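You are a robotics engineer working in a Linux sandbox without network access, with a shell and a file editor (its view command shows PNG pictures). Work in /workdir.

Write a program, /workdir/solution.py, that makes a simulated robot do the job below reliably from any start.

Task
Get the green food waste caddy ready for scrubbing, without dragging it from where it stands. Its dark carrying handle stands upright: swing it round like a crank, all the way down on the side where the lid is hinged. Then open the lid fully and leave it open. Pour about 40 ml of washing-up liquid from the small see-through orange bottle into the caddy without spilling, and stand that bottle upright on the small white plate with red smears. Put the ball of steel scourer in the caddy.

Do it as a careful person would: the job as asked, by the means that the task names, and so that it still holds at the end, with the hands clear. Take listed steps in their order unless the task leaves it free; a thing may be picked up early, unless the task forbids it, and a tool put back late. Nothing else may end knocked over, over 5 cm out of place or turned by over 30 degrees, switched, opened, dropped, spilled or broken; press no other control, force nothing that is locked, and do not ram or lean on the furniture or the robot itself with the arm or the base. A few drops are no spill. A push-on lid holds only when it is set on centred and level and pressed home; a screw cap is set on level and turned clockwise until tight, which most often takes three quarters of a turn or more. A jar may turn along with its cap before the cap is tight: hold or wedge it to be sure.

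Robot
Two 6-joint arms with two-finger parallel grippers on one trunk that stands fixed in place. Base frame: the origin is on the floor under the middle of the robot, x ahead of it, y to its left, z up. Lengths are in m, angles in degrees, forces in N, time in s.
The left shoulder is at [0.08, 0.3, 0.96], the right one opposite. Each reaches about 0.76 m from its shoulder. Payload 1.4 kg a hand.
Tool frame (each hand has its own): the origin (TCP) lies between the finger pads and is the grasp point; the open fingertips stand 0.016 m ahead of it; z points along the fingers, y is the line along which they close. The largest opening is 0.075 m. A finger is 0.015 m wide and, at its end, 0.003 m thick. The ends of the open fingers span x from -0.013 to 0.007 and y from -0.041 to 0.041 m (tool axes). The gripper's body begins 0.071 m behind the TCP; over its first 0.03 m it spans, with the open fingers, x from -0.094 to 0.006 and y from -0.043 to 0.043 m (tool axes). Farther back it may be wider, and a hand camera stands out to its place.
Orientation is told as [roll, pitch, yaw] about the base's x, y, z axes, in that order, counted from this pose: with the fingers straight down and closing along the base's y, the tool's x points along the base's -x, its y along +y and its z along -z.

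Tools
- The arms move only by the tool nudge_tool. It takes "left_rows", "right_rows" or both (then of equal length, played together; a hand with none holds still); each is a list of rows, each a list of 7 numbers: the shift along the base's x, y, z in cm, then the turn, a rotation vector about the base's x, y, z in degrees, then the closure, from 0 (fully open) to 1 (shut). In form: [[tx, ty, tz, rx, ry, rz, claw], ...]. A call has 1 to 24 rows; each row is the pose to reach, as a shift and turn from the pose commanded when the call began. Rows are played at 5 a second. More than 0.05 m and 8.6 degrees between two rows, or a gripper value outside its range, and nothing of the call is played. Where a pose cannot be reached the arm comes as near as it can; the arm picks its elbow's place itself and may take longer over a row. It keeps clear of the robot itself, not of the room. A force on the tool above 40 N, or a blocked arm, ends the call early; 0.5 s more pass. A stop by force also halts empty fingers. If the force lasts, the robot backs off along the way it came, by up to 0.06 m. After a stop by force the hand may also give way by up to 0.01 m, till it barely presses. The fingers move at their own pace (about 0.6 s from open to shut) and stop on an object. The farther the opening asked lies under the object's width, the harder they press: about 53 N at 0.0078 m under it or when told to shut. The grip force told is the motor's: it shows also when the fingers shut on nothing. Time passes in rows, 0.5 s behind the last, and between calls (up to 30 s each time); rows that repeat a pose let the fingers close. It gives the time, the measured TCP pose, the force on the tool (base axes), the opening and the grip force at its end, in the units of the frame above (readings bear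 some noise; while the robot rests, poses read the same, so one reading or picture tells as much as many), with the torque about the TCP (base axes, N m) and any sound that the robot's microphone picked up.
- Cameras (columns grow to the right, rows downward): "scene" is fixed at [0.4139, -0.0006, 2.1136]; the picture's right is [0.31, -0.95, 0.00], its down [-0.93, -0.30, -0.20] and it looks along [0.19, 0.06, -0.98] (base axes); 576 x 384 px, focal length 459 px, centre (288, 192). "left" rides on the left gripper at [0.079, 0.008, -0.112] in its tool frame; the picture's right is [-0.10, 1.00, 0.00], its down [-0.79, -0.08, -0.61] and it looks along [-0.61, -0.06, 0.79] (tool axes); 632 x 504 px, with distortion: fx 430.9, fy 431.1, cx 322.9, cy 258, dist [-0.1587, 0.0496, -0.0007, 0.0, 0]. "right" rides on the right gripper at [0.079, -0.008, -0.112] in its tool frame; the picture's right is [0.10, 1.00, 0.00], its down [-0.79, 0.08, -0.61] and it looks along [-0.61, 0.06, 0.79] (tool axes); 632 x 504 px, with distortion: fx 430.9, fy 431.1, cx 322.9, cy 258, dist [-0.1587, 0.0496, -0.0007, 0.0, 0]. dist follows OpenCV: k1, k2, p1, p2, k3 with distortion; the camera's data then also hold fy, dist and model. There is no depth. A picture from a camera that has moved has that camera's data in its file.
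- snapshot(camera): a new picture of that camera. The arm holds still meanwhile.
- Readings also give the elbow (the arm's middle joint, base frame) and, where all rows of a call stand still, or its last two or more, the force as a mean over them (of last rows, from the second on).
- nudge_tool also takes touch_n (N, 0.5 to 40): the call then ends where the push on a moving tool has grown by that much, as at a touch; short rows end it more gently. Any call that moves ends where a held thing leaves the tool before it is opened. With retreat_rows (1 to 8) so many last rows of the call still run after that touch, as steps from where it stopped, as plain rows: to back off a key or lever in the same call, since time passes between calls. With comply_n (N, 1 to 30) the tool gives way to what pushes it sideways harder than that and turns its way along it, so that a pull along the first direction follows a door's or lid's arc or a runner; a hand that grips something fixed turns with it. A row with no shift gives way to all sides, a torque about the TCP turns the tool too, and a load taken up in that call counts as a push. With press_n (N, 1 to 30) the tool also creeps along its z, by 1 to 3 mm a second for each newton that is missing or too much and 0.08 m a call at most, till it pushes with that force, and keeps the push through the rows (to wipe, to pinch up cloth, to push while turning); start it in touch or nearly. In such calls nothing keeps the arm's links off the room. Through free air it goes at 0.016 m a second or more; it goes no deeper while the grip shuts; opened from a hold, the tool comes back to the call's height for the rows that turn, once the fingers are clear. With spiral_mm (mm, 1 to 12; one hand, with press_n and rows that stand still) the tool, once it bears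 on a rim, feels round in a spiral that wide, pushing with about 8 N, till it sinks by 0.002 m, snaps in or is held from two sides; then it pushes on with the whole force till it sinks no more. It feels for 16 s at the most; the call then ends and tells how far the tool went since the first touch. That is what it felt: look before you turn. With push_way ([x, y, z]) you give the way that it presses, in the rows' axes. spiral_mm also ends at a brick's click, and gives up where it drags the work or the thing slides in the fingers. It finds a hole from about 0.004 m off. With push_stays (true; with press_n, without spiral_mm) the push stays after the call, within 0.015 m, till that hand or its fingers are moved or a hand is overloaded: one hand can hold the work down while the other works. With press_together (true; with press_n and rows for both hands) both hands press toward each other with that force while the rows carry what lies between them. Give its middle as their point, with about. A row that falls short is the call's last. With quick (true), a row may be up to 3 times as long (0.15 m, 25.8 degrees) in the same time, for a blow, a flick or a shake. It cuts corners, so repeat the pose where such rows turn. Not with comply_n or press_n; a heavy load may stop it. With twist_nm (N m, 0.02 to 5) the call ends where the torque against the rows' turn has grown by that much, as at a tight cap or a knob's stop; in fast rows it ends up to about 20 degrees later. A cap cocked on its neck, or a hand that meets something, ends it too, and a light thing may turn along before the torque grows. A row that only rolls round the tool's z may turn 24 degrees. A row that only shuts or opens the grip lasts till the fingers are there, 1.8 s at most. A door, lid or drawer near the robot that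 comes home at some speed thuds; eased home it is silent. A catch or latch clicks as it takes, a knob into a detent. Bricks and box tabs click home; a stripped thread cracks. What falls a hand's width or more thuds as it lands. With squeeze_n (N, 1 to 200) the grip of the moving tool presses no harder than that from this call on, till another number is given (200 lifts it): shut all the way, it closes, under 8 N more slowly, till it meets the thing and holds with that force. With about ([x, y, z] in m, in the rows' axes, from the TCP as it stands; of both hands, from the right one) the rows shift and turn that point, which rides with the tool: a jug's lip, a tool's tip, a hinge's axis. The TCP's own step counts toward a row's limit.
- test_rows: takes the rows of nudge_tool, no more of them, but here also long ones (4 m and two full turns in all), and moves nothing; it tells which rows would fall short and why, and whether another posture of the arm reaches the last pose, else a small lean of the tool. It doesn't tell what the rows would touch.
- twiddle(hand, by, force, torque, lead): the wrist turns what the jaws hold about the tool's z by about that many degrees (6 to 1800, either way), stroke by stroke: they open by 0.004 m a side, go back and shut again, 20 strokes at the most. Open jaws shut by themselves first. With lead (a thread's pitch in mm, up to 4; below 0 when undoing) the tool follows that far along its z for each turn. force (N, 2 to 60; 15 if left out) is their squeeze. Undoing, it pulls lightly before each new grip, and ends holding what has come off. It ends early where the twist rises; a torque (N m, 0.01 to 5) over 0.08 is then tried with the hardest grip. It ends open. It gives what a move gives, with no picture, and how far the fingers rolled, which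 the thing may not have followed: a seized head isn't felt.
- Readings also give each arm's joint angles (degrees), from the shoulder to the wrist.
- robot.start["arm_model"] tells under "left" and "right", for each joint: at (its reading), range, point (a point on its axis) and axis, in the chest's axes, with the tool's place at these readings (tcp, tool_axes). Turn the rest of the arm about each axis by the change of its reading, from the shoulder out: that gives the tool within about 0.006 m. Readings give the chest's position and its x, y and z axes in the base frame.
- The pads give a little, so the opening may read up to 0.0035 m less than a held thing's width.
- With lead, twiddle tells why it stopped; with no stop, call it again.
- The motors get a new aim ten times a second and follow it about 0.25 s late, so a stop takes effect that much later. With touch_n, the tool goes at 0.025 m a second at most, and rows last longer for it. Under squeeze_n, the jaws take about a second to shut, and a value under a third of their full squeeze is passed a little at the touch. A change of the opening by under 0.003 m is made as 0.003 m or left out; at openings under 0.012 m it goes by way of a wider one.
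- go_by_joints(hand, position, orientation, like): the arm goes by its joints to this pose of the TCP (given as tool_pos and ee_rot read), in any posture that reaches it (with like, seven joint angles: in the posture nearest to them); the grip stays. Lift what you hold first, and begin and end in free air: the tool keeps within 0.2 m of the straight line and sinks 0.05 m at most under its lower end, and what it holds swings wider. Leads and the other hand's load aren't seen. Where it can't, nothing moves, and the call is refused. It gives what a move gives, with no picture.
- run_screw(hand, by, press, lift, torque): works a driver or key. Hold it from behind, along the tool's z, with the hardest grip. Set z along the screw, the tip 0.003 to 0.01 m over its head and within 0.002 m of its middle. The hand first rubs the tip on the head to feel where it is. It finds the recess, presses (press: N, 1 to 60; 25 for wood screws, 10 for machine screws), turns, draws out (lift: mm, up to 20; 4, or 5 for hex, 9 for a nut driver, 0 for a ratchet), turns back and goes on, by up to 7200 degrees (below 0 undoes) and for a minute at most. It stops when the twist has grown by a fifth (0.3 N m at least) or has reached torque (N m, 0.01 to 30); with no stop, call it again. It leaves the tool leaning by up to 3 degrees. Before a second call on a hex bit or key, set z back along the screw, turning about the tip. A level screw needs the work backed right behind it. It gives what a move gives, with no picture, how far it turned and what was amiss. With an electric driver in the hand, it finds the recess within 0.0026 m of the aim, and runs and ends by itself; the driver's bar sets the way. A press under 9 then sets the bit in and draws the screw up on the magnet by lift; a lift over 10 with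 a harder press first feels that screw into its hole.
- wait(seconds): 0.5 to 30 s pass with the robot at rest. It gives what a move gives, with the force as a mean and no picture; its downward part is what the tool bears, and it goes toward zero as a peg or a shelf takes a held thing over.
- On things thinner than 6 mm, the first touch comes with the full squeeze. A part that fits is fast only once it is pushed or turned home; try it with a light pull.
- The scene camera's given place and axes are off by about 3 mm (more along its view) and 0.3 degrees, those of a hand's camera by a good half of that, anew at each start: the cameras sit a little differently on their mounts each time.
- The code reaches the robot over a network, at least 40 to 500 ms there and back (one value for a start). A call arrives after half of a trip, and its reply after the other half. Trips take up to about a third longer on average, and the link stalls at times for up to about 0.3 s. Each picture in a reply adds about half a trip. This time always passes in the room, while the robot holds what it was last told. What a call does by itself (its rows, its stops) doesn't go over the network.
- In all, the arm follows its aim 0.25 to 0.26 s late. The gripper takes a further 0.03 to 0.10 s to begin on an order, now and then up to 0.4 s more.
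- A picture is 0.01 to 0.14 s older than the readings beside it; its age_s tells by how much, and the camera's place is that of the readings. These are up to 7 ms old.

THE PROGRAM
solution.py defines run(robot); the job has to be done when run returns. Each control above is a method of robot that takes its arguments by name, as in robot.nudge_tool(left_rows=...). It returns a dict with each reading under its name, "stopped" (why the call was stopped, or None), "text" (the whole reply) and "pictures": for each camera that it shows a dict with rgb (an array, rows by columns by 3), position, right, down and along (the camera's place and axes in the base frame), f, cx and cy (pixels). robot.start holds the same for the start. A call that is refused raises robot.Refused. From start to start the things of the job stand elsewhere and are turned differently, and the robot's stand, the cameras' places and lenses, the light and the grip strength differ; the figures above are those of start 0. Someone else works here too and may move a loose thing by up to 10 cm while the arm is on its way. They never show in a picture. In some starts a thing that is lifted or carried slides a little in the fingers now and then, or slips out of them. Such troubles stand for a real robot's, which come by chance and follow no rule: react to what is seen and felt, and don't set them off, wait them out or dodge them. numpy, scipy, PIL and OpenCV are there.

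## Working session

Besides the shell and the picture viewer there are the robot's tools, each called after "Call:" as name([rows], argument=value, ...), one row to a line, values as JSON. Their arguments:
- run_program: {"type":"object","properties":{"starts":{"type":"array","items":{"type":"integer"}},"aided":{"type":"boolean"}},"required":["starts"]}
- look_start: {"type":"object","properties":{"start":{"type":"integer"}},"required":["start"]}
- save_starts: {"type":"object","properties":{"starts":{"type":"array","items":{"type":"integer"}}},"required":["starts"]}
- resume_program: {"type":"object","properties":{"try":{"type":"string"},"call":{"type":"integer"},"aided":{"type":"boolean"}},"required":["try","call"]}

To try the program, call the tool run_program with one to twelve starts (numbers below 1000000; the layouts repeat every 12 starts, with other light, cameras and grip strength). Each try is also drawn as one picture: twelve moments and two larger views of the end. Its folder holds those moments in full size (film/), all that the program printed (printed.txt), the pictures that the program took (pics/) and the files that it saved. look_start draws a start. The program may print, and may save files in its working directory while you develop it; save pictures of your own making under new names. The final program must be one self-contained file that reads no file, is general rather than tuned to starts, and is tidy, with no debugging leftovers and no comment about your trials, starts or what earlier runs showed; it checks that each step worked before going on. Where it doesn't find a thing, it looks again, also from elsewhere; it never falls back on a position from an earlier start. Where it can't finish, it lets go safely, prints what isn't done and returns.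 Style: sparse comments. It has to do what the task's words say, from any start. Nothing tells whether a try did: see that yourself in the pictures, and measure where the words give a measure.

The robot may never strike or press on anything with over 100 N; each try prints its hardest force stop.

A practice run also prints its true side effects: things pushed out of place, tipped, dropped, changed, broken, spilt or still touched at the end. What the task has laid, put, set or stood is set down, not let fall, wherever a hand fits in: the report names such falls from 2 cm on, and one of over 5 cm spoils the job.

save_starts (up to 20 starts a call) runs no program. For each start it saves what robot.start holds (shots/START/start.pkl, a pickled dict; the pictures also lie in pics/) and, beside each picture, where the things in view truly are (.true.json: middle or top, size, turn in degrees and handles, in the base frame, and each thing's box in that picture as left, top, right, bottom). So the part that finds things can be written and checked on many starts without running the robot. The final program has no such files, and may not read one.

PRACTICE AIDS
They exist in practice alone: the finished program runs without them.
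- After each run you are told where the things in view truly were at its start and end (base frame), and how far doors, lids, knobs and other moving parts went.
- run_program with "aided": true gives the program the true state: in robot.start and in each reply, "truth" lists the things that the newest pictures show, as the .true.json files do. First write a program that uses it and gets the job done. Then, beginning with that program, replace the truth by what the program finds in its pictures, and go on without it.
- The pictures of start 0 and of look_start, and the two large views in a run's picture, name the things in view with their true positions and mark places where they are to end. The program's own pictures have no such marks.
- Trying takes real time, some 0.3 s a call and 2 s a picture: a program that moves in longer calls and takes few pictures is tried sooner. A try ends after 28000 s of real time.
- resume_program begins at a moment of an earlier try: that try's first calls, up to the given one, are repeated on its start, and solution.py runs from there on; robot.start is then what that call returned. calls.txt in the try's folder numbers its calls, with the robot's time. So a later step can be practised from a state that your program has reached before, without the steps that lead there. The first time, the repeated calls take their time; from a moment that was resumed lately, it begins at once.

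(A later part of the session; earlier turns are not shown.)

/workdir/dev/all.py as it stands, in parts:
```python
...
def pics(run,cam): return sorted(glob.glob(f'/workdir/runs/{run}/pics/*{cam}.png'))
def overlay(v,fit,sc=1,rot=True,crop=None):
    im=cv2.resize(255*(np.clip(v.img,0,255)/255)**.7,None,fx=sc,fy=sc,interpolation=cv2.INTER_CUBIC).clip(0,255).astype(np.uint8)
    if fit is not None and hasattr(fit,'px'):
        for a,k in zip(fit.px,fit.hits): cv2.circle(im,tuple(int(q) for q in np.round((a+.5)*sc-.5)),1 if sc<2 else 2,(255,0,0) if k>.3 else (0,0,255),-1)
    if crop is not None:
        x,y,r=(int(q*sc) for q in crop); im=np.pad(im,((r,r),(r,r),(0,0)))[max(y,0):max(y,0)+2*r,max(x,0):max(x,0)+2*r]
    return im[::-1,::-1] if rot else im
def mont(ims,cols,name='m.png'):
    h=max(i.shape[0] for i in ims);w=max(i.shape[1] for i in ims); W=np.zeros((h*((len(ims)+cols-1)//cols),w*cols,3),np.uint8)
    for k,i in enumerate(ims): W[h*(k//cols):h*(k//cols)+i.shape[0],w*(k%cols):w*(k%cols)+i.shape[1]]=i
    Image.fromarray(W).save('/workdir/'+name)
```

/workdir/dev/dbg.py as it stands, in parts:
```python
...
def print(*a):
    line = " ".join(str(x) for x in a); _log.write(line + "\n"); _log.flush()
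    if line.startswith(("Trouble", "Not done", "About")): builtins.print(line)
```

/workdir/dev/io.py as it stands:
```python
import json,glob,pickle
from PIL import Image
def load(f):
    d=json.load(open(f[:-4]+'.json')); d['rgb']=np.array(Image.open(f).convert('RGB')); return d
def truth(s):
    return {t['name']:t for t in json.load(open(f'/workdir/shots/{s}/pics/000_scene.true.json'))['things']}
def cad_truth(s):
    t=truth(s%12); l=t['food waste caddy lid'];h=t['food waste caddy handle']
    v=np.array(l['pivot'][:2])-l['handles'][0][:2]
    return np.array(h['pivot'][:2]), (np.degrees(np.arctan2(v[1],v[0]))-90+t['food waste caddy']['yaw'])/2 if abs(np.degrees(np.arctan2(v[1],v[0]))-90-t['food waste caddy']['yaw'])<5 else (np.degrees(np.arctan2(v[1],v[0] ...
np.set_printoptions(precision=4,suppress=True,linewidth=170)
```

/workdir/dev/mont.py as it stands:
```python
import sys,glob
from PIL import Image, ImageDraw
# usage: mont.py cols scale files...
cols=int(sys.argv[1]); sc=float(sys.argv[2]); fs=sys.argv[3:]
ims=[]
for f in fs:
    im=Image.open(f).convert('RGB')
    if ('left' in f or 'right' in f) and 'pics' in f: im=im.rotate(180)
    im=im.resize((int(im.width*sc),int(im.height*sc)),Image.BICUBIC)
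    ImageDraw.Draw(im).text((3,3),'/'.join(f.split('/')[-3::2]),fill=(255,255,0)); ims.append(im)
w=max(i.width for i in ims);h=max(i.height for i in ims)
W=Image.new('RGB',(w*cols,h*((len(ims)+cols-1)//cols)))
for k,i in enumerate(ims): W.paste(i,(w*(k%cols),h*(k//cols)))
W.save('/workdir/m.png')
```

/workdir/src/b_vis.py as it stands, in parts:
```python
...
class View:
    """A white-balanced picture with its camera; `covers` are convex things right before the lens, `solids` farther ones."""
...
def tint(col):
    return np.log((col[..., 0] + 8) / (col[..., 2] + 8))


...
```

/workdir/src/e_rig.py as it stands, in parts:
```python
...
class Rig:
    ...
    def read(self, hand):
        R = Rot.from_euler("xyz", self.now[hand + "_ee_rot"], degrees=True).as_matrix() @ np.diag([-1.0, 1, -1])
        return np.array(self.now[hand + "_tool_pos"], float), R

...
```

Call:
run_program(starts=[48,49,50,51,54,55])

```text
start 48: the program ran to its end; ended at 188 s after 135 calls; force stops 0; side effects: none; picture: runs/020_start48/film.png
truly, at the start (base frame, m): food waste caddy handle middle [0.691, 0.137, 1.105], turned to 0.0 degrees (shut -94.0, open 94.0); food waste caddy lid middle [0.69, 0.136, 1.065], turned to -0.0 degrees (shut 0.0, open 108.0); washing-up liquid bottle middle [0.638, -0.152, 0.969], turned 17.0 degrees; side plate middle [0.454, -0.181, 0.91], turned 5.0 degrees; steel scourer middle [0.516, 0.335, 0.912], turned 87.0 degrees; right pan cupboard door middle [0.402, 0.116, 0.51], turned to 0.0 degrees (shut 0.0, open 108.0); crumpled paper towel middle [0.751, -0.267, 0.918], its own corners [[0.705, -0.213, 0.9], [0.807, -0.304, 0.892], [0.825, -0.269, 0.9], [0.715, -0.204, 0.902]], 55% lying open
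truly, at the end (base frame, m): food waste caddy handle middle [0.737, 0.196, 1.025], turned to -94.0 degrees (shut -94.0, open 94.0); food waste caddy lid middle [0.751, 0.214, 1.126], turned to 108.0 degrees (shut 0.0, open 108.0); washing-up liquid bottle middle [0.455, -0.184, 0.976], turned 49.0 degrees; food waste caddy middle [0.691, 0.137, 0.979], turned -38.0 degrees; side plate middle [0.454, -0.181, 0.91], turned 5.0 degrees; steel scourer middle [0.724, 0.121, 0.916], turned 49.0 degrees
truly, parts that move: food waste caddy handle turns from -94 (shut) to 94 (open) degrees: 0 at the start, -94 to 0 on the way, -94 at the end; food waste caddy lid turns from 0 (shut) to 108 (open) degrees: -0 at the start, -0 to 108 on the way, 108 at the end; right pan cupboard door turns from 0 (shut) to 108 (open) degrees: 0 at the start, 0 to 0 on the way, 0 at the end; soap pump slides from 0 (shut) to 9 (open) mm: -0 at the start, -0 to -0 on the way, -0 at the end
About 62 ml poured.

start 49: the program ran to its end; ended at 188 s after 130 calls; force stops 0; side effects: none; picture: runs/020_start49/film.png
truly, at the start (base frame, m): food waste caddy handle middle [0.526, 0.021, 1.105], turned to 0.0 degrees (shut -94.0, open 94.0); food waste caddy lid middle [0.527, 0.022, 1.065], turned to -0.0 degrees (shut 0.0, open 108.0); washing-up liquid bottle middle [0.65, -0.192, 0.969], turned -81.0 degrees; food waste caddy middle [0.527, 0.021, 0.979], turned 163.0 degrees; side plate middle [0.467, -0.234, 0.91], turned 4.0 degrees; steel scourer middle [0.511, 0.192, 0.912], turned -163.0 degrees; left pan cupboard door middle [0.402, 0.484, 0.51], turned to 0.0 degrees (shut 0.0, open 108.0); crumpled paper towel middle [0.751, -0.317, 0.918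], its own corners [[0.705, -0.263, 0.9], [0.807, -0.354, 0.892], [0.825, -0.319, 0.9], [0.715, -0.254, 0.902]], 55% lying open
truly, at the end (base frame, m): food waste caddy handle middle [0.503, -0.05, 1.025], turned to -94.0 degrees (shut -94.0, open 94.0); food waste caddy lid middle [0.497, -0.072, 1.126], turned to 108.0 degrees (shut 0.0, open 108.0); washing-up liquid bottle middle [0.644, -0.2, 0.969], turned -106.0 degrees; food waste caddy middle [0.528, 0.021, 0.979], turned 161.0 degrees; side plate middle [0.467, -0.234, 0.91], turned 4.0 degrees; steel scourer middle [0.511, 0.192, 0.912], turned -163.0 degrees
truly, parts that move: food waste caddy handle turns from -94 (shut) to 94 (open) degrees: 0 at the start, -94 to 0 on the way, -94 at the end; food waste caddy lid turns from 0 (shut) to 108 (open) degrees: -0 at the start, -0 to 108 on the way, 108 at the end; left pan cupboard door turns from 0 (shut) to 108 (open) degrees: 0 at the start, 0 to 0 on the way, 0 at the end; soap pump slides from 0 (shut) to 9 (open) mm: -0 at the start, -0 to -0 on the way, -0 at the end
Trouble: a move was stopped: stopped in row 9 (right hand): the held thing left the tool; the commanded pose is now the measured one
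Trouble: the bottle is not to be seen
Trouble: the bottle is not to be seen
Trouble: the bottle is not to be seen
Trouble: the bottle is not to be seen
Not done: the washing-up liquid is not poured
Not done: the bottle is not on the plate
Not done: the scourer is not in the caddy
About 0 ml poured.

start 50: the program ran to its end; ended at 240 s after 172 calls; force stops 0; side effects: none; picture: runs/020_start50/film.png
truly, at the start (base frame, m): food waste caddy handle middle [0.678, 0.026, 1.105], turned to 0.0 degrees (shut -94.0, open 94.0); food waste caddy lid middle [0.679, 0.026, 1.065], turned to -0.0 degrees (shut 0.0, open 108.0); washing-up liquid bottle middle [0.657, -0.205, 0.969], turned -58.0 degrees; food waste caddy middle [0.678, 0.025, 0.979], turned 119.0 degrees; side plate middle [0.459, -0.243, 0.91], turned 15.0 degrees; steel scourer middle [0.524, 0.172, 0.912], turned -121.0 degrees; left pan cupboard door middle [0.402, 0.484, 0.51], turned to 0.0 degrees (shut 0.0, open 108.0)
truly, at the end (base frame, m): food waste caddy handle middle [0.611, -0.007, 1.025], turned to -94.0 degrees (shut -94.0, open 94.0); food waste caddy lid middle [0.681, 0.025, 1.065], turned to -0.0 degrees (shut 0.0, open 108.0); washing-up liquid bottle middle [0.657, -0.205, 0.969], turned -58.0 degrees; food waste caddy middle [0.68, 0.024, 0.979], turned 115.0 degrees; side plate middle [0.459, -0.243, 0.91], turned 15.0 degrees; steel scourer middle [0.524, 0.172, 0.912], turned -121.0 degrees
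truly, parts that move: food waste caddy handle turns from -94 (shut) to 94 (open) degrees: 0 at the start, -94 to 0 on the way, -94 at the end; food waste caddy lid turns from 0 (shut) to 108 (open) degrees: -0 at the start, -0 to -0 on the way, -0 at the end; left pan cupboard door turns from 0 (shut) to 108 (open) degrees: 0 at the start, 0 to 0 on the way, 0 at the end; soap pump slides from 0 (shut) to 9 (open) mm: -0 at the start, -0 to -0 on the way, -0 at the end
Not done: the washing-up liquid is not poured
Not done: the bottle is not on the plate
Not done: the scourer is not in the caddy
About 0 ml poured.

start 51: the program ran to its end; ended at 293 s after 172 calls; force stops 0; side effects: none; picture: runs/020_start51/film.png
truly, at the start (base frame, m): food waste caddy handle middle [0.544, 0.056, 1.105], turned to 0.0 degrees (shut -94.0, open 94.0); food waste caddy lid middle [0.545, 0.055, 1.065], turned to -0.0 degrees (shut 0.0, open 108.0); washing-up liquid bottle middle [0.659, -0.207, 0.969], turned 159.0 degrees; food waste caddy middle [0.544, 0.055, 0.979], turned 105.0 degrees; side plate middle [0.456, -0.239, 0.91], turned 165.0 degrees; steel scourer middle [0.569, 0.271, 0.912], turned -96.0 degrees; left pan cupboard door middle [0.402, 0.484, 0.51], turned to 0.0 degrees (shut 0.0, open 108.0)
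truly, at the end (base frame, m): food waste caddy handle middle [0.476, 0.04, 1.025], turned to -94.0 degrees (shut -94.0, open 94.0); food waste caddy lid middle [0.55, 0.055, 1.065], turned to -0.0 degrees (shut 0.0, open 108.0); washing-up liquid bottle middle [0.659, -0.207, 0.969], turned 159.0 degrees; food waste caddy middle [0.549, 0.054, 0.979], turned 102.0 degrees; side plate middle [0.456, -0.239, 0.91], turned 165.0 degrees; steel scourer middle [0.569, 0.271, 0.912], turned -96.0 degrees
truly, parts that move: food waste caddy handle turns from -94 (shut) to 94 (open) degrees: 0 at the start, -94 to 0 on the way, -94 at the end; food waste caddy lid turns from 0 (shut) to 108 (open) degrees: -0 at the start, -0 to 0.1 on the way, -0 at the end; left pan cupboard door turns from 0 (shut) to 108 (open) degrees: 0 at the start, 0 to 0 on the way, 0 at the end; soap pump slides from 0 (shut) to 9 (open) mm: -0 at the start, -0 to -0 on the way, -0 at the end
Not done: the washing-up liquid is not poured
Not done: the bottle is not on the plate
Not done: the scourer is not in the caddy
About 0 ml poured.

start 54: the program ran to its end; ended at 224 s after 131 calls; force stops 0; side effects: plate broken; picture: runs/020_start54/film.png
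truly, at the start (base frame, m): food waste caddy handle middle [0.634, -0.008, 1.105], turned to 0.0 degrees (shut -94.0, open 94.0); food waste caddy lid middle [0.633, -0.009, 1.065], turned to -0.0 degrees (shut 0.0, open 108.0); washing-up liquid bottle middle [0.814, -0.249, 0.969], turned 101.0 degrees; food waste caddy middle [0.634, -0.008, 0.979], turned -54.0 degrees; side plate middle [0.597, -0.284, 0.91], turned -103.0 degrees; steel scourer middle [0.584, 0.192, 0.912], turned 19.0 degrees; left pan cupboard door middle [0.552, 0.434, 0.51], turned to 0.0 degrees (shut 0.0, open 108.0)
truly, at the end (base frame, m): food waste caddy handle middle [0.698, 0.04, 1.024], turned to -94.0 degrees (shut -94.0, open 94.0); food waste caddy lid middle [0.718, 0.056, 1.124], turned to 108.0 degrees (shut 0.0, open 108.0); washing-up liquid bottle middle [0.605, -0.103, 0.971], turned 129.0 degrees; food waste caddy middle [0.638, -0.005, 0.98], turned -52.0 degrees; side plate middle [8.106, -4.801, -60.008], turned -94.0 degrees; steel scourer middle [0.584, 0.192, 0.912], turned 19.0 degrees
truly, parts that move: food waste caddy handle turns from -94 (shut) to 94 (open) degrees: 0 at the start, -94 to 0 on the way, -94 at the end; food waste caddy lid turns from 0 (shut) to 108 (open) degrees: -0 at the start, -0 to 108 on the way, 108 at the end; left pan cupboard door turns from 0 (shut) to 108 (open) degrees: 0 at the start, 0 to 0 on the way, 0 at the end; soap pump slides from 0 (shut) to 9 (open) mm: -0 at the start, -0 to -0 on the way, -0 at the end
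Trouble: the bottle is not where it was
Trouble: the bottle is not where it was
Trouble: the bottle is not where it was
Trouble: the bottle is not where it was
Not done: the washing-up liquid is not poured
Not done: the bottle is not on the plate
Not done: the scourer is not in the caddy
About 0 ml poured.

start 55: the program ran to its end; ended at 237 s after 163 calls; force stops 0; side effects: none; picture: runs/020_start55/film.png
truly, at the start (base frame, m): food waste caddy handle middle [0.629, 0.091, 1.105], turned to 0.0 degrees (shut -94.0, open 94.0); food waste caddy lid middle [0.63, 0.09, 1.065], turned to -0.0 degrees (shut 0.0, open 108.0); washing-up liquid bottle middle [0.603, -0.241, 0.969], turned -4.0 degrees; food waste caddy middle [0.629, 0.09, 0.979], turned 72.0 degrees; side plate middle [0.418, -0.187, 0.91], turned 166.0 degrees; steel scourer middle [0.544, 0.264, 0.912], turned 82.0 degrees
truly, at the end (base frame, m): food waste caddy handle middle [0.562, 0.11, 1.025], turned to -94.0 degrees (shut -94.0, open 94.0); food waste caddy lid middle [0.636, 0.092, 1.065], turned to -0.0 degrees (shut 0.0, open 108.0); washing-up liquid bottle middle [0.603, -0.241, 0.969], turned -4.0 degrees; food waste caddy middle [0.635, 0.092, 0.979], turned 77.0 degrees; side plate middle [0.418, -0.187, 0.91], turned 166.0 degrees; steel scourer middle [0.544, 0.264, 0.912], turned 82.0 degrees
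truly, parts that move: food waste caddy handle turns from -94 (shut) to 94 (open) degrees: 0 at the start, -94 to 0 on the way, -94 at the end; food waste caddy lid turns from 0 (shut) to 108 (open) degrees: -0 at the start, -0 to -0 on the way, -0 at the end; soap pump slides from 0 (shut) to 9 (open) mm: -0 at the start, -0 to -0 on the way, -0 at the end
Not done: the washing-up liquid is not poured
Not done: the bottle is not on the plate
Not done: the scourer is not in the caddy
About 0 ml poured.
```

```bash
cd /workdir && echo == 48; sed -n '/bot /,$p' runs/020_start48/log.txt | cut -c1-200; echo == 49; sed -n '/r bot /,$p' runs/020_start49/log.txt | cut -c1-200 | head -24; echo == 54; tail -n +22 runs/020_start54/log.txt | cut -c1-200 | head -40
```

```text
== 48
#17 t83 l bot ok sup 0.72 n 107 surp 1.4 x [-1.4 -1.2  1.1 -0.7  0.3 -0.1] own [93.3] sd [1.8 1.7 2. ]
#18 t86 l bot ok sup 0.63 n 147 surp 1.3 x [-1.9  0.9  1.1 -0.1  0.1 -0. ] own [93.] sd [1.  1.  1.6]
#19 t90 l bot ok sup 0.58 n 181 surp 1.3 x [-1.   1.8  0.1 -0.   0.1  0. ] own [93.] sd [0.6 0.6 1.4]
#20 t99 gauge sup 0.59 x [-1.8  0.2  1.3 -1.5 -1.   0. ] lev 89.2 ml 287.9 tilt 3.6 (thought 1.5) gap 66.6
plans: pour l 0.00; pour l 0.03; pour l 0.00; pour l 0.14
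#21 t107 l cad ok sup 0.43 n 100 surp 1.1 x [-0.6  4.5  1.7  0.2  0.   0.6] own [ 93.9 107. ] sd [4.8 2.7 2. ]
#22 t113 gauge sup 0.54 x [ 1.5  2.8  0.2 -0.3 -1.9  0.6] lev 91.8 ml 289.4 tilt 40.8 (thought 43.0) gap 66.5
#23 t133 gauge sup 0.68 x [-0.9 -1.8 -2.  -0.  -0.8 -0.4] lev 71.0 ml 227.8 tilt 41.5 (thought 42.8) gap 66.5
round: want 26.0 got 61.6 tilt 79.5 brim 70.5 s 9.0 offset 5.4 poured 61.6
plans: escape l 0.35; stand l 0.00; stand l 0.00
  glance {'pla': [457, -181], 'sco': [516, 331], 'can': [768, -94]}
#24 t142 gauge sup 0.67 x [-0.5 -0.3  0.3 -0.2  1.   0.1] lev 68.3 ml 219.3 tilt 4.7 (thought 3.7) gap 66.5
STOP t150 stopped in row 2 (left hand): the force on the tool changed by as much as was asked; the c []
#25 t154 l bot ok sup 0.71 n 120 surp 1.1 x [-3.2  1.1 -1.2 -1.1  0.1  0.1] own [73.9] sd [1.2 1.8 2.1]
  glance {'pla': [452, -183], 'sco': [516, 334], 'can': [768, -94], 'bot': [454, -188]}
#26 t158 survey sup 0.79 cad [690.6 137.3] yaw -38.2 own [ 93.5 107. ]
plans: pick l 0.00; pick r 3.23
plans: drop l 0.00
#27 t176 l cad ok sup 0.48 n 231 surp 0.7 x [-2.   1.9 -0.7 -0.1 -0.   0.4] own [ 93.5 107. ] sd [1.2 1.8 0.4]
heard t183 thud
plans: escape l 0.75
  glance {'pla': [453, -183], 'can': [768, -94], 'bot': [454, -188]}
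#28 t188 survey sup 0.80 cad [690.6 137.3] yaw -38.2 own [ 93.6 106.9]
About 62 ml poured.
== 49
#17 t83 r bot ok sup 0.81 n 143 surp 0.7 x [-5.8  1.2 -4.7 -0.1  1.   0.3] own [73.6] sd [1.8 1.6 1.1]
#18 t87 r bot ok sup 0.77 n 171 surp 0.3 x [ 0.3  0.   0.1 -0.2 -0.  -0. ] own [73.8] sd [0.8 0.8 0.5]
#19 t91 r bot ok sup 0.72 n 189 surp 0.3 x [-0.3 -0.9  0.1  0.1 -0.1  0. ] own [73.4] sd [0.5 0.5 0.2]
#20 t100 gauge sup 0.62 x [ 0.4  2.5  0.6  0.2  0.  -0.1] lev 75.1 ml 241.6 tilt 3.7 (thought 2.2) gap 66.3
plans: pour r 0.33; pour r 0.00; pour r 0.33; pour r 0.00
STOP t105 stopped in row 9 (right hand): the held thing left the tool; the commanded pose is now the []
Trouble: a move was stopped: stopped in row 9 (right hand): the held thing left the tool; the commanded pose is now the measured one
  glance {'pla': [471, -231], 'sco': [523, 196], 'can': [774, -143]}
plans: escape r 0.00
  glance {'pla': [472, -231], 'sco': [523, 196], 'can': [774, -143]}
#21 t112 survey sup 0.78 cad [534.4  23.9] yaw 161.3 own [ 91.2 107.6]
plans: view l 0.00
plans: view r 0.00
Trouble: the bottle is not to be seen
  glance {'pla': [472, -231], 'sco': [523, 196], 'can': [774, -143]}
  glance {'pla': [472, -231], 'sco': [523, 196], 'can': [774, -143]}
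#22 t130 survey sup 0.78 cad [534.4  23.9] yaw 161.3 own [ 91.1 107.6]
plans: view l 0.00
plans: view r 0.00
Trouble: the bottle is not to be seen
  glance {'pla': [472, -231], 'sco': [523, 196], 'can': [774, -143]}
  glance {'pla': [472, -231], 'sco': [523, 196], 'can': [774, -143]}
#23 t149 survey sup 0.78 cad [534.4  23.9] yaw 161.3 own [ 91.  107.6]
plans: view l 0.00
== 54
plans: grip l 3.79; grip r 2.02; pour l 0.00; pour l 0.21; pour r 0.00; pour r 0.00; grip l 3.69; grip r 0.78; view r 0.00
#17 t101 r bot ok sup 0.66 n 131 surp 1.2 x [-3.2  3.9  1.7 -1.5 -0.6  1.5] own [77.6] sd [1.8 2.7 2.1]
#18 t104 r bot NO sup 0.31 n 34 surp 0.4 x [-0.7 -1.1  1.7 -0.  -0.2 -0.1] own [70.] sd [4.8 2.2 2.1]
#19 t110 r bot NO sup 0.40 n 43 surp 0.5 x [-0.2 -2.2  2.1 -0.  -0.3 -0.2] own [70.] sd [3.2 1.4 2. ]
#20 t115 r bot ok sup 0.58 n 146 surp 1.1 x [-0.3 -3.9  2.2 -0.6 -0.4 -0.1] own [82.4] sd [1.2 0.8 1.2]
plans: pour l 0.00; pour l 0.24; pour r 0.00; pour r 0.00; stand r 0.00
heard t135 crash
  glance {'pla': [929, -396], 'sco': [584, 188], 'can': [919, -197]}
STOP t146 stopped in row 6 (right hand): the force on the tool changed by as much as was asked; the  []
#21 t151 r bot NO sup 0.30 n 35 surp 0.3 x [ 0.8 -0.5 -1.1 -0.1  0.2 -0.1] own [70.] sd [4.4 3.1 2.4]
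plans: escape r 0.44
  glance {'pla': [929, -394], 'sco': [584, 188], 'can': [919, -197], 'bot': [607, -103]}
#22 t154 survey sup 0.77 cad [640.5  -5.8] yaw -52.7 own [ 93.1 108.3]
plans: grip l 1.39; grip r 0.00; pour l 0.00; pour l 0.26; pour r 0.00; pour r 0.00
#23 t163 r bot NO sup 0.35 n 143 surp 0.8 x [-1.5 -2.1  0.1  0.3 -0.1  0.1] own [82.1] sd [1.9 1.7 1.5]
Trouble: the bottle is not where it was
  glance {'pla': [473, -468], 'sco': [584, 188], 'can': [919, -197], 'bot': [607, -103]}
plans: escape r 0.00
  glance {'pla': [929, -395], 'sco': [584, 188], 'can': [919, -197], 'bot': [607, -103]}
#24 t172 survey sup 0.77 cad [640.5  -5.8] yaw -52.7 own [ 93.6 108.2]
plans: grip l 1.39; grip r 0.00; pour l 0.00; pour l 0.30; pour r 0.00; pour r 0.00
#25 t180 r bot NO sup 0.36 n 143 surp 0.9 x [-1.6 -2.1  0.2  0.4 -0.   0.1] own [82.] sd [1.9 1.6 1.5]
Trouble: the bottle is not where it was
  glance {'pla': [929, -396], 'sco': [584, 188], 'can': [919, -197], 'bot': [607, -103]}
plans: escape r 0.00
  glance {'sco': [584, 187], 'can': [919, -197], 'bot': [607, -103]}
#26 t189 survey sup 0.78 cad [640.5  -5.8] yaw -52.7 own [ 93.4 108.2]
plans: grip l 1.39; grip r 0.00; pour l 0.00; pour l 0.28; pour r 0.00; pour r 0.00
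#27 t197 r bot NO sup 0.36 n 143 surp 0.8 x [-1.3 -2.   0.2  0.4  0.   0.1] own [82.] sd [1.9 1.7 1.5]
Trouble: the bottle is not where it was
  glance {'pla': [929, -396], 'sco': [584, 188], 'can': [919, -197], 'bot': [607, -103]}
plans: escape r 0.00
  glance {'pla': [928, -395], 'sco': [585, 188], 'can': [919, -197], 'bot': [607, -103]}
#28 t206 survey sup 0.77 cad [640.5  -5.8] yaw -52.7 own [ 93.4 108.2]
plans: grip l 1.39; grip r 0.00; pour l 0.01; pour l 0.24; pour r 0.00; pour r 0.00
#29 t215 r bot NO sup 0.36 n 143 surp 0.8 x [-1.6 -1.9  0.4  0.3 -0.1  0.1] own [81.9] sd [1.9 1.7 1.6]
Trouble: the bottle is not where it was
  glance {'pla': [930, -395], 'sco': [584, 188], 'can': [919, -197], 'bot': [607, -103]}
plans: escape r 0.00
Not done: the washing-up liquid is not poured
```

View /workdir/runs/020_start54/film.png

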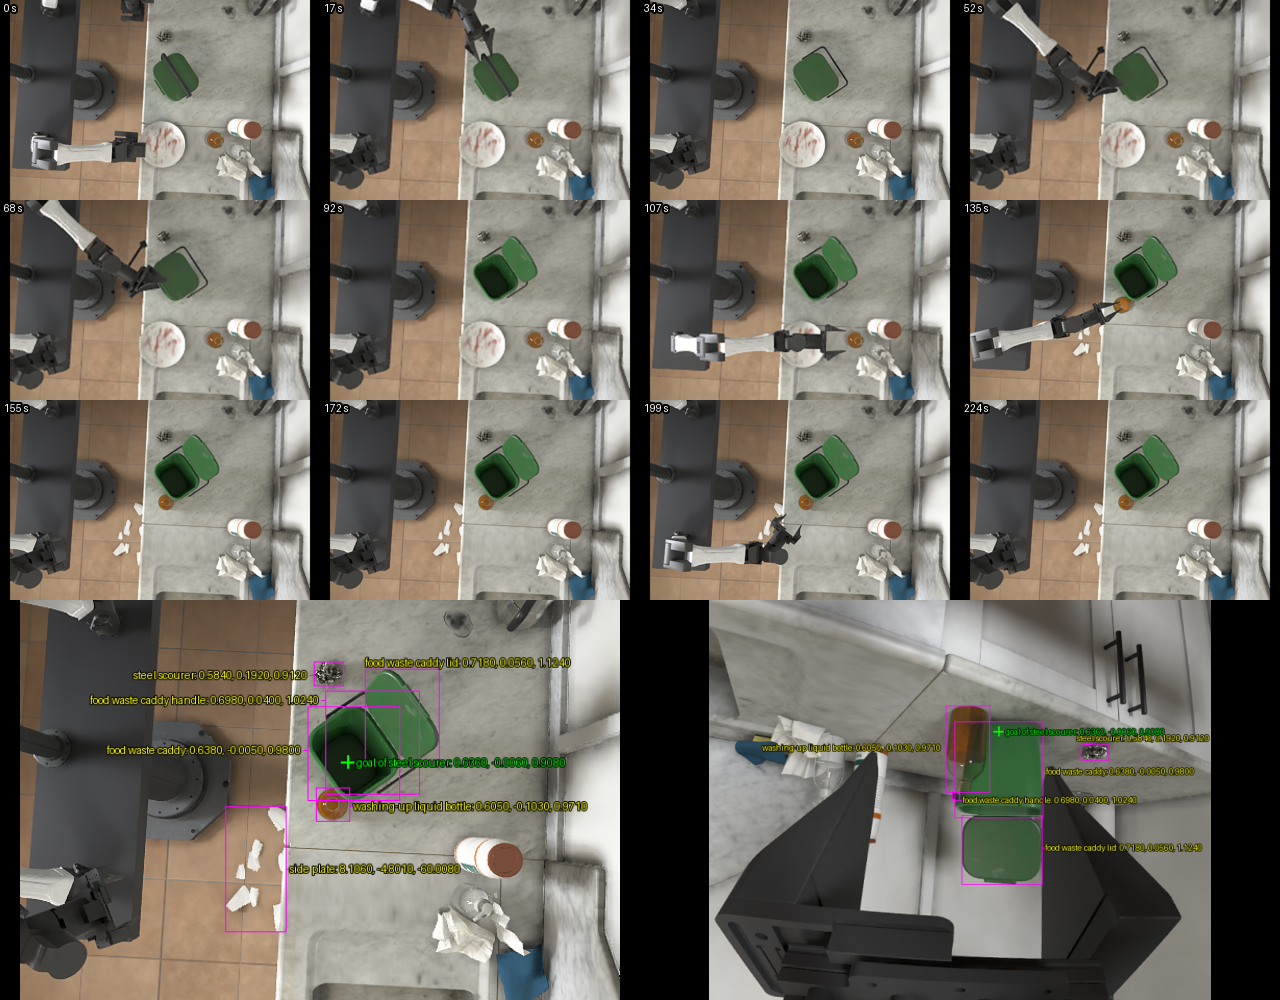

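```bash
cd /workdir && awk '$2>100 && $2<152' runs/020_start54/calls.txt | tr '\n' ';'; ls runs/020_start54/pics | tail -50 | grep png | tr '\n' ' '; python3 dev/mont.py 3 0.8 runs/020_start54/fit017*.jpg runs/020_start54/fit019*.jpg runs/020_start54/fit020*.jpg runs/020_start54/fit021*.jpg runs/020_start54/fit023*.jpg runs/020_start49/fit021*.jpg
```

```text
65 101.1 s nudge_tool;66 101.5 s snapshot;67 103.8 s nudge_tool;68 104.0 s snapshot;69 106.4 s nudge_tool;70 107.5 s nudge_tool;71 108.5 s nudge_tool;72 109.6 s nudge_tool;73 109.9 s snapshot;74 111.9 s nudge_tool;75 113.0 s nudge_tool;76 114.0 s nudge_tool;77 115.0 s nudge_tool;78 115.3 s snapshot;79 117.1 s nudge_tool;80 118.1 s nudge_tool;81 119.2 s nudge_tool;82 122.4 s nudge_tool;83 124.2 s nudge_tool;84 125.5 s nudge_tool;85 129.6 s nudge_tool;86 135.0 s nudge_tool;87 135.3 s snapshot;88 137.3 s nudge_tool;89 138.6 s nudge_tool;90 139.8 s nudge_tool;91 141.2 s nudge_tool;92 142.2 s nudge_tool;93 143.2 s nudge_tool;94 144.3 s nudge_tool;95 146.3 s nudge_tool;96 148.1 s nudge_tool;97 151.1 s nudge_tool;98 151.4 s snapshot;046_left.png 055_left.png 060_left.png 065_left.png 069_left.png 074_left.png 078_scene.png 082_right.png 084_right.png 090_right.png 096_right.png 107_scene.png 120_right.png 122_scene.png 125_right.png 128_scene.png 131_scene.png 134_right.png 137_scene.png 140_scene.png 143_right.png 145_scene.png 148_scene.png 151_right.png 153_scene.png 
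```

View /workdir/m.png

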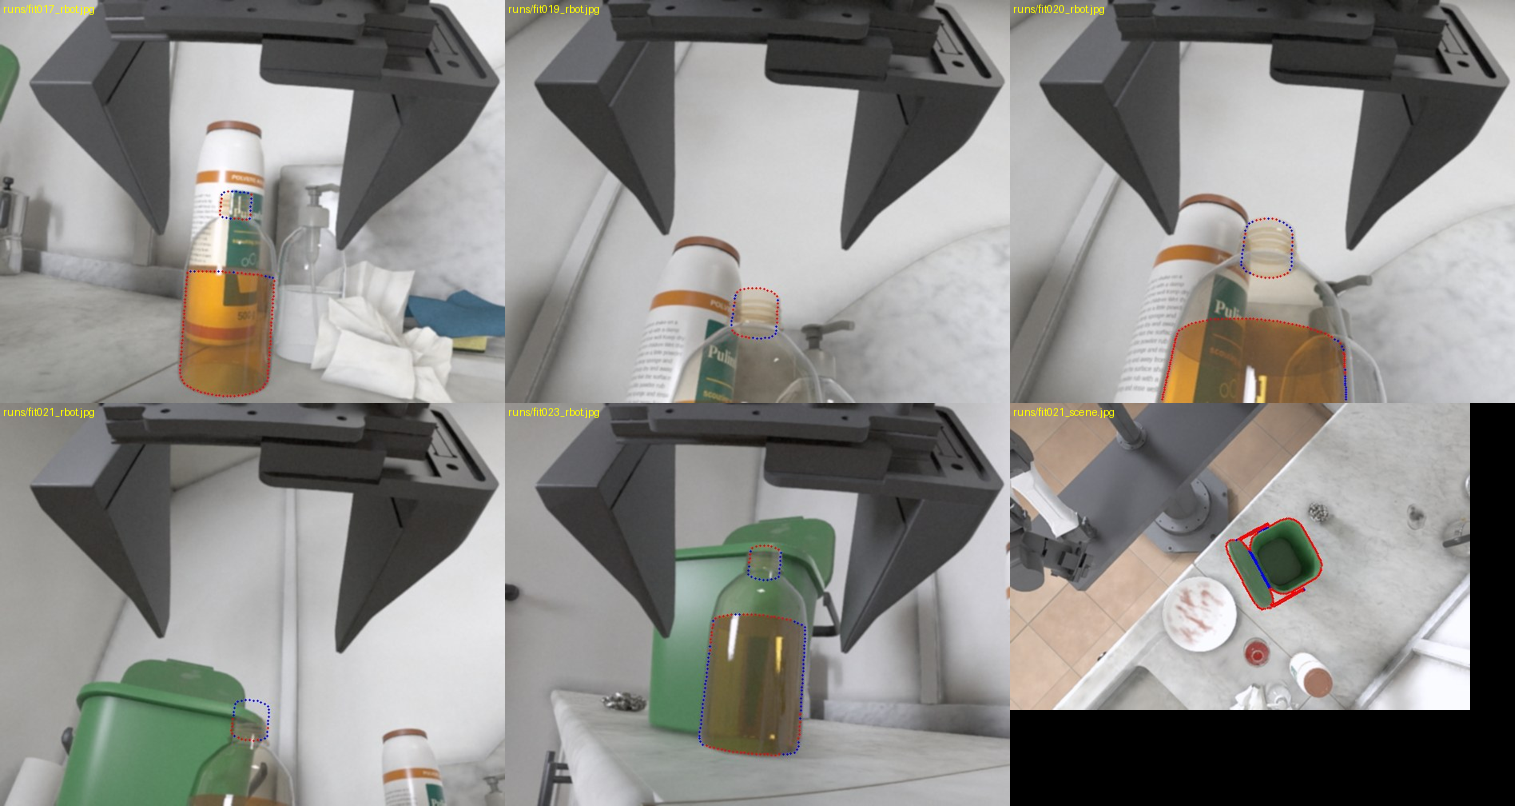

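```bash
cd /workdir && ls runs/020_start49/pics/*.png | tail -24 | xargs -n1 basename | tr '\n' ' '; awk '$2>90 && $2<125' runs/020_start49/calls.txt | tr '\n' ';'; F=$(ls runs/020_start49/pics/*right.png | tail -2); S=$(ls runs/020_start49/pics/*scene.png | tail -1); python3 dev/mont.py 3 0.8 $F $S $(ls runs/020_start49/pics/*right.png | tail -9 | head -3)
```

```text
104_scene.png 105_left.png 106_right.png 109_left.png 113_right.png 116_scene.png 117_scene.png 118_left.png 119_right.png 122_left.png 126_right.png 129_scene.png 130_scene.png 131_left.png 132_right.png 134_left.png 138_right.png 141_scene.png 142_scene.png 143_left.png 144_right.png 146_left.png 150_right.png 153_scene.png 72 90.3 s nudge_tool;73 91.1 s nudge_tool;74 91.2 s snapshot;75 92.6 s nudge_tool;76 93.4 s nudge_tool;77 95.1 s nudge_tool;78 96.7 s nudge_tool;79 97.7 s nudge_tool;80 100.0 s wait;81 100.1 s snapshot;82 105.0 s nudge_tool;83 106.1 s wait;84 106.2 s snapshot;85 109.4 s nudge_tool;86 112.3 s nudge_tool;87 112.4 s snapshot;88 113.8 s snapshot;89 114.2 s snapshot;90 119.2 s nudge_tool;91 119.3 s snapshot;92 123.8 s nudge_tool;
```

View /workdir/m.png

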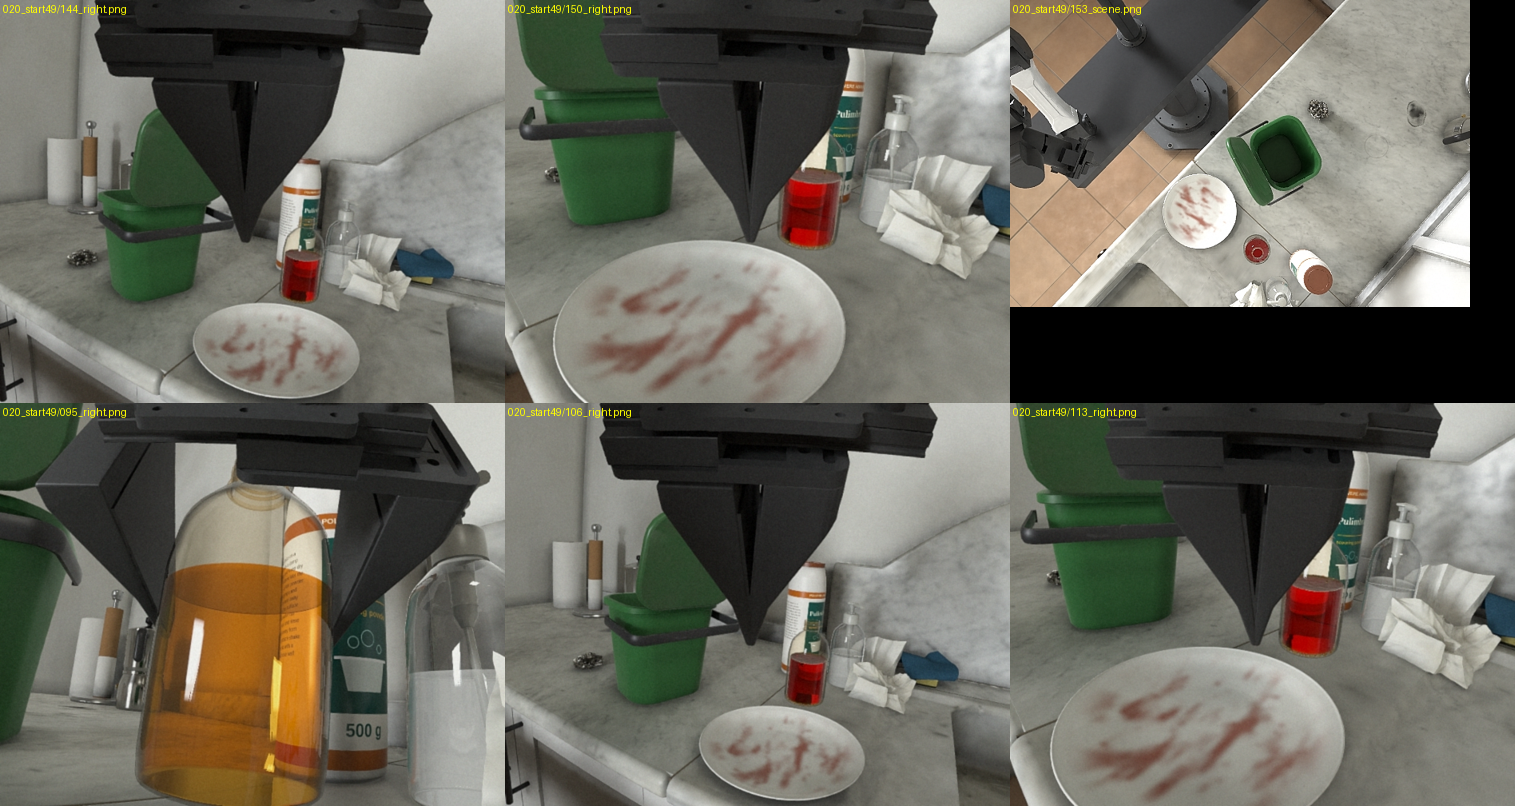

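```bash
cd /workdir; python3 dev/mont.py 3 0.8 runs/020_start48/fit019*.jpg runs/020_start48/fit02[02345]*.jpg
```

```text
(no output)
```

View /workdir/m.png

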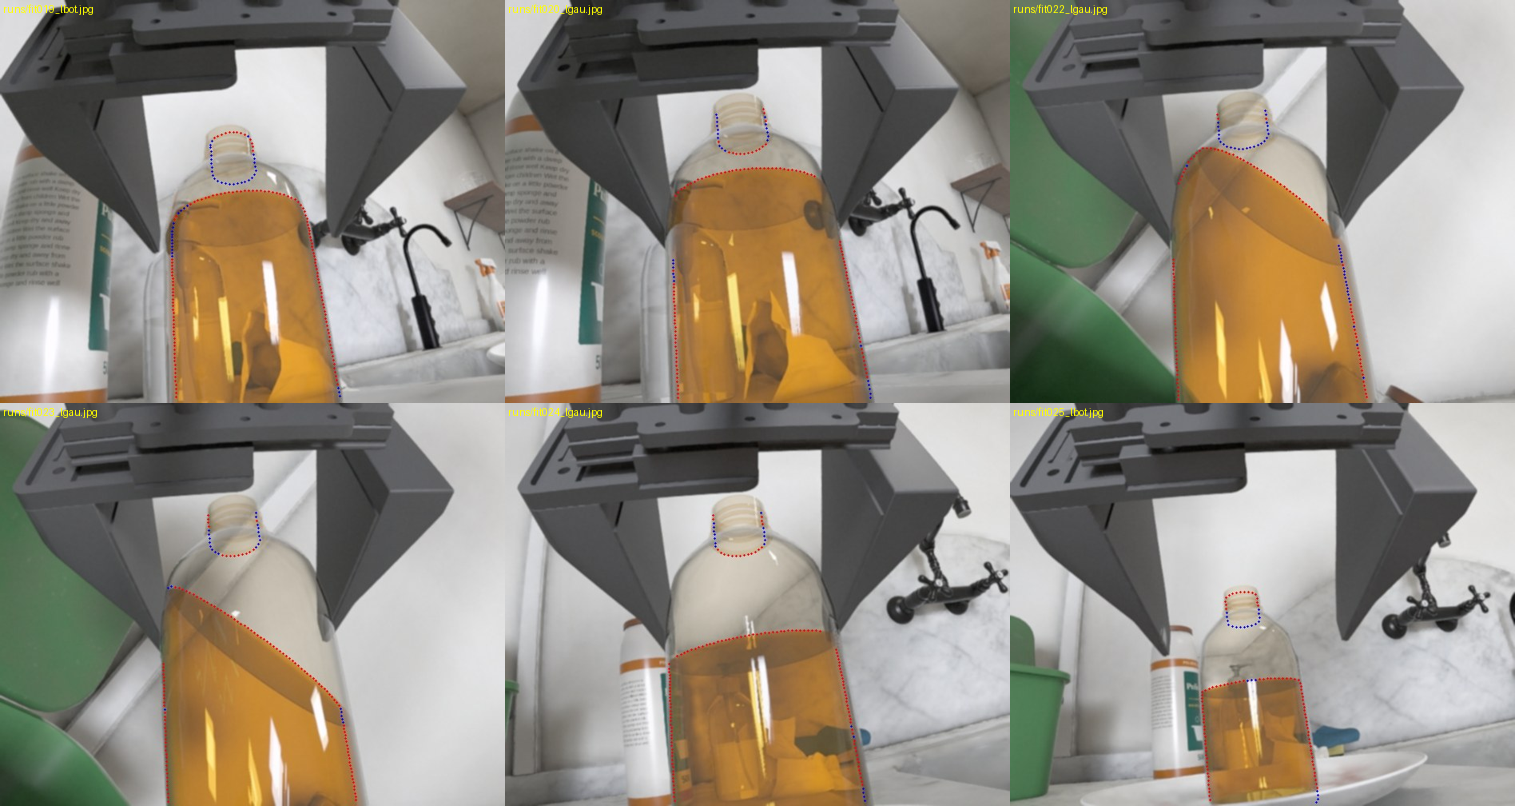

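```bash
cd /workdir && awk '$2>98 && $2<143' runs/020_start48/calls.txt | tr '\n' ';'; cat > solution.py <<'EOF'
def run(robot):
    r = robot.snapshot(camera="left")
    for t in r["truth"]:
        if "bottle" in str(t): print(t)
    print(r["text"][:1500])
    print([k for k in r])
EOF
```

```text
81 99.3 s wait;82 99.4 s snapshot;83 102.5 s nudge_tool;84 107.2 s nudge_tool;85 107.3 s snapshot;86 108.6 s nudge_tool;87 109.6 s nudge_tool;88 110.6 s nudge_tool;89 113.2 s wait;90 113.3 s snapshot;91 113.6 s snapshot;92 116.7 s nudge_tool;93 118.5 s nudge_tool;94 126.2 s wait;95 129.6 s nudge_tool;96 133.2 s wait;97 133.3 s snapshot;98 139.9 s nudge_tool;99 140.0 s snapshot;100 142.4 s wait;101 142.5 s snapshot;
```

Call:
resume_program(try="020_start48", call=93, aided=true)

```text
start 48: the program ran to its end; ended at 119 s after 1 calls; force stops 0; side effects: soap bottle tipped; soap bottle is still touched; picture: runs/021_start48/film.png
truly, at the start (base frame, m): food waste caddy handle middle [0.691, 0.137, 1.105], turned to 0.0 degrees (shut -94.0, open 94.0); food waste caddy lid middle [0.69, 0.136, 1.065], turned to -0.0 degrees (shut 0.0, open 108.0); washing-up liquid bottle middle [0.638, -0.152, 0.969], turned 17.0 degrees; side plate middle [0.454, -0.181, 0.91], turned 5.0 degrees; steel scourer middle [0.516, 0.335, 0.912], turned 87.0 degrees; right pan cupboard door middle [0.402, 0.116, 0.51], turned to 0.0 degrees (shut 0.0, open 108.0); crumpled paper towel middle [0.751, -0.267, 0.918], its own corners [[0.705, -0.213, 0.9], [0.807, -0.304, 0.892], [0.825, -0.269, 0.9], [0.715, -0.204, 0.902]], 55% lying open
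truly, at the end (base frame, m): food waste caddy handle middle [0.737, 0.196, 1.025], turned to -94.0 degrees (shut -94.0, open 94.0); food waste caddy lid middle [0.751, 0.214, 1.126], turned to 108.0 degrees (shut 0.0, open 108.0); washing-up liquid bottle middle [0.676, 0.062, 1.115], turned -2.0 degrees; food waste caddy middle [0.691, 0.137, 0.979], turned -38.0 degrees; side plate middle [0.454, -0.181, 0.91], turned 5.0 degrees; steel scourer middle [0.516, 0.335, 0.912], turned 87.0 degrees; powder lid middle [0.767, -0.095, 1.124], turned -18.0 degrees; scouring powder canister middle [0.767, -0.095, 1.013], turned -18.0 degrees; soap pump middle [0.753, -0.196, 1.056], slid to -0.0 (shut 0.0, open 0.009); clear soap dispenser middle [0.758, -0.191, 0.972], turned -70.0 degrees; creased paper towel middle [0.829, -0.237, 0.932], its own corners [[0.825, -0.175, 0.9], [0.862, -0.266, 0.9], [0.881, -0.289, 0.961], [0.811, -0.197, 0.973]], 29% lying open; crumpled paper towel middle [0.751, -0.267, 0.918], its own corners [[0.705, -0.213, 0.9], [0.807, -0.304, 0.892], [0.825, -0.269, 0.9], [0.715, -0.204, 0.902]], 55% lying open; coffee pot middle [0.84, 0.44, 1.0], turned -120.0 degrees
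truly, parts that move: food waste caddy handle turns from -94 (shut) to 94 (open) degrees: 0 at the start, -94 to 0 on the way, -94 at the end; food waste caddy lid turns from 0 (shut) to 108 (open) degrees: -0 at the start, -0 to 108 on the way, 108 at the end; right pan cupboard door turns from 0 (shut) to 108 (open) degrees: 0 at the start, 0 to 0 on the way, 0 at the end; soap pump slides from 0 (shut) to 9 (open) mm: -0 at the start, -0 to -0 on the way, -0 at the end
{'name': 'washing-up liquid bottle', 'centre': [0.676, 0.062, 1.115], 'size': [0.068, 0.067, 0.139], 'yaw': -2.0, 'tilt': 81, 'foot_top_z': [1.058, 1.171]}
taken
['stopped', 'text', 'taken', 'truth', 'pictures']
```

```bash
cd /workdir && cat > t.py <<'EOF'
exec(open('dev/all.py').read())
L=pics('020_start48','left'); R=pics('020_start49','right'); R5=pics('015_start11','right')
print([f[-13:] for f in L]); 
ims=[]
for f in (L[-6],L[-5],L[-4],R5[-3]):
    v=View(load(f)); 
    ims.append(overlay(v,None,1.5,True,(335,300,170)))
    t=tint(v.img); v.img=np.repeat(np.clip((t+.15)/0.6,0,1)[...,None]**(1/.7),3,2)*255
    ims.append(overlay(v,None,1.5,True,(335,300,170)))
mont(ims,4)
EOF
python3 t.py
```

```text
['/000_left.png', '/006_left.png', '/011_left.png', '/016_left.png', '/020_left.png', '/030_left.png', '/034_left.png', '/039_left.png', '/045_left.png', '/053_left.png', '/058_left.png', '/063_left.png', '/067_left.png', '/071_left.png', '/079_left.png', '/083_left.png', '/089_left.png', '/097_left.png', '/102_left.png', '/108_left.png', '/117_left.png', '/121_left.png', '/133_left.png', '/139_left.png', '/142_left.png', '/150_left.png']
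```

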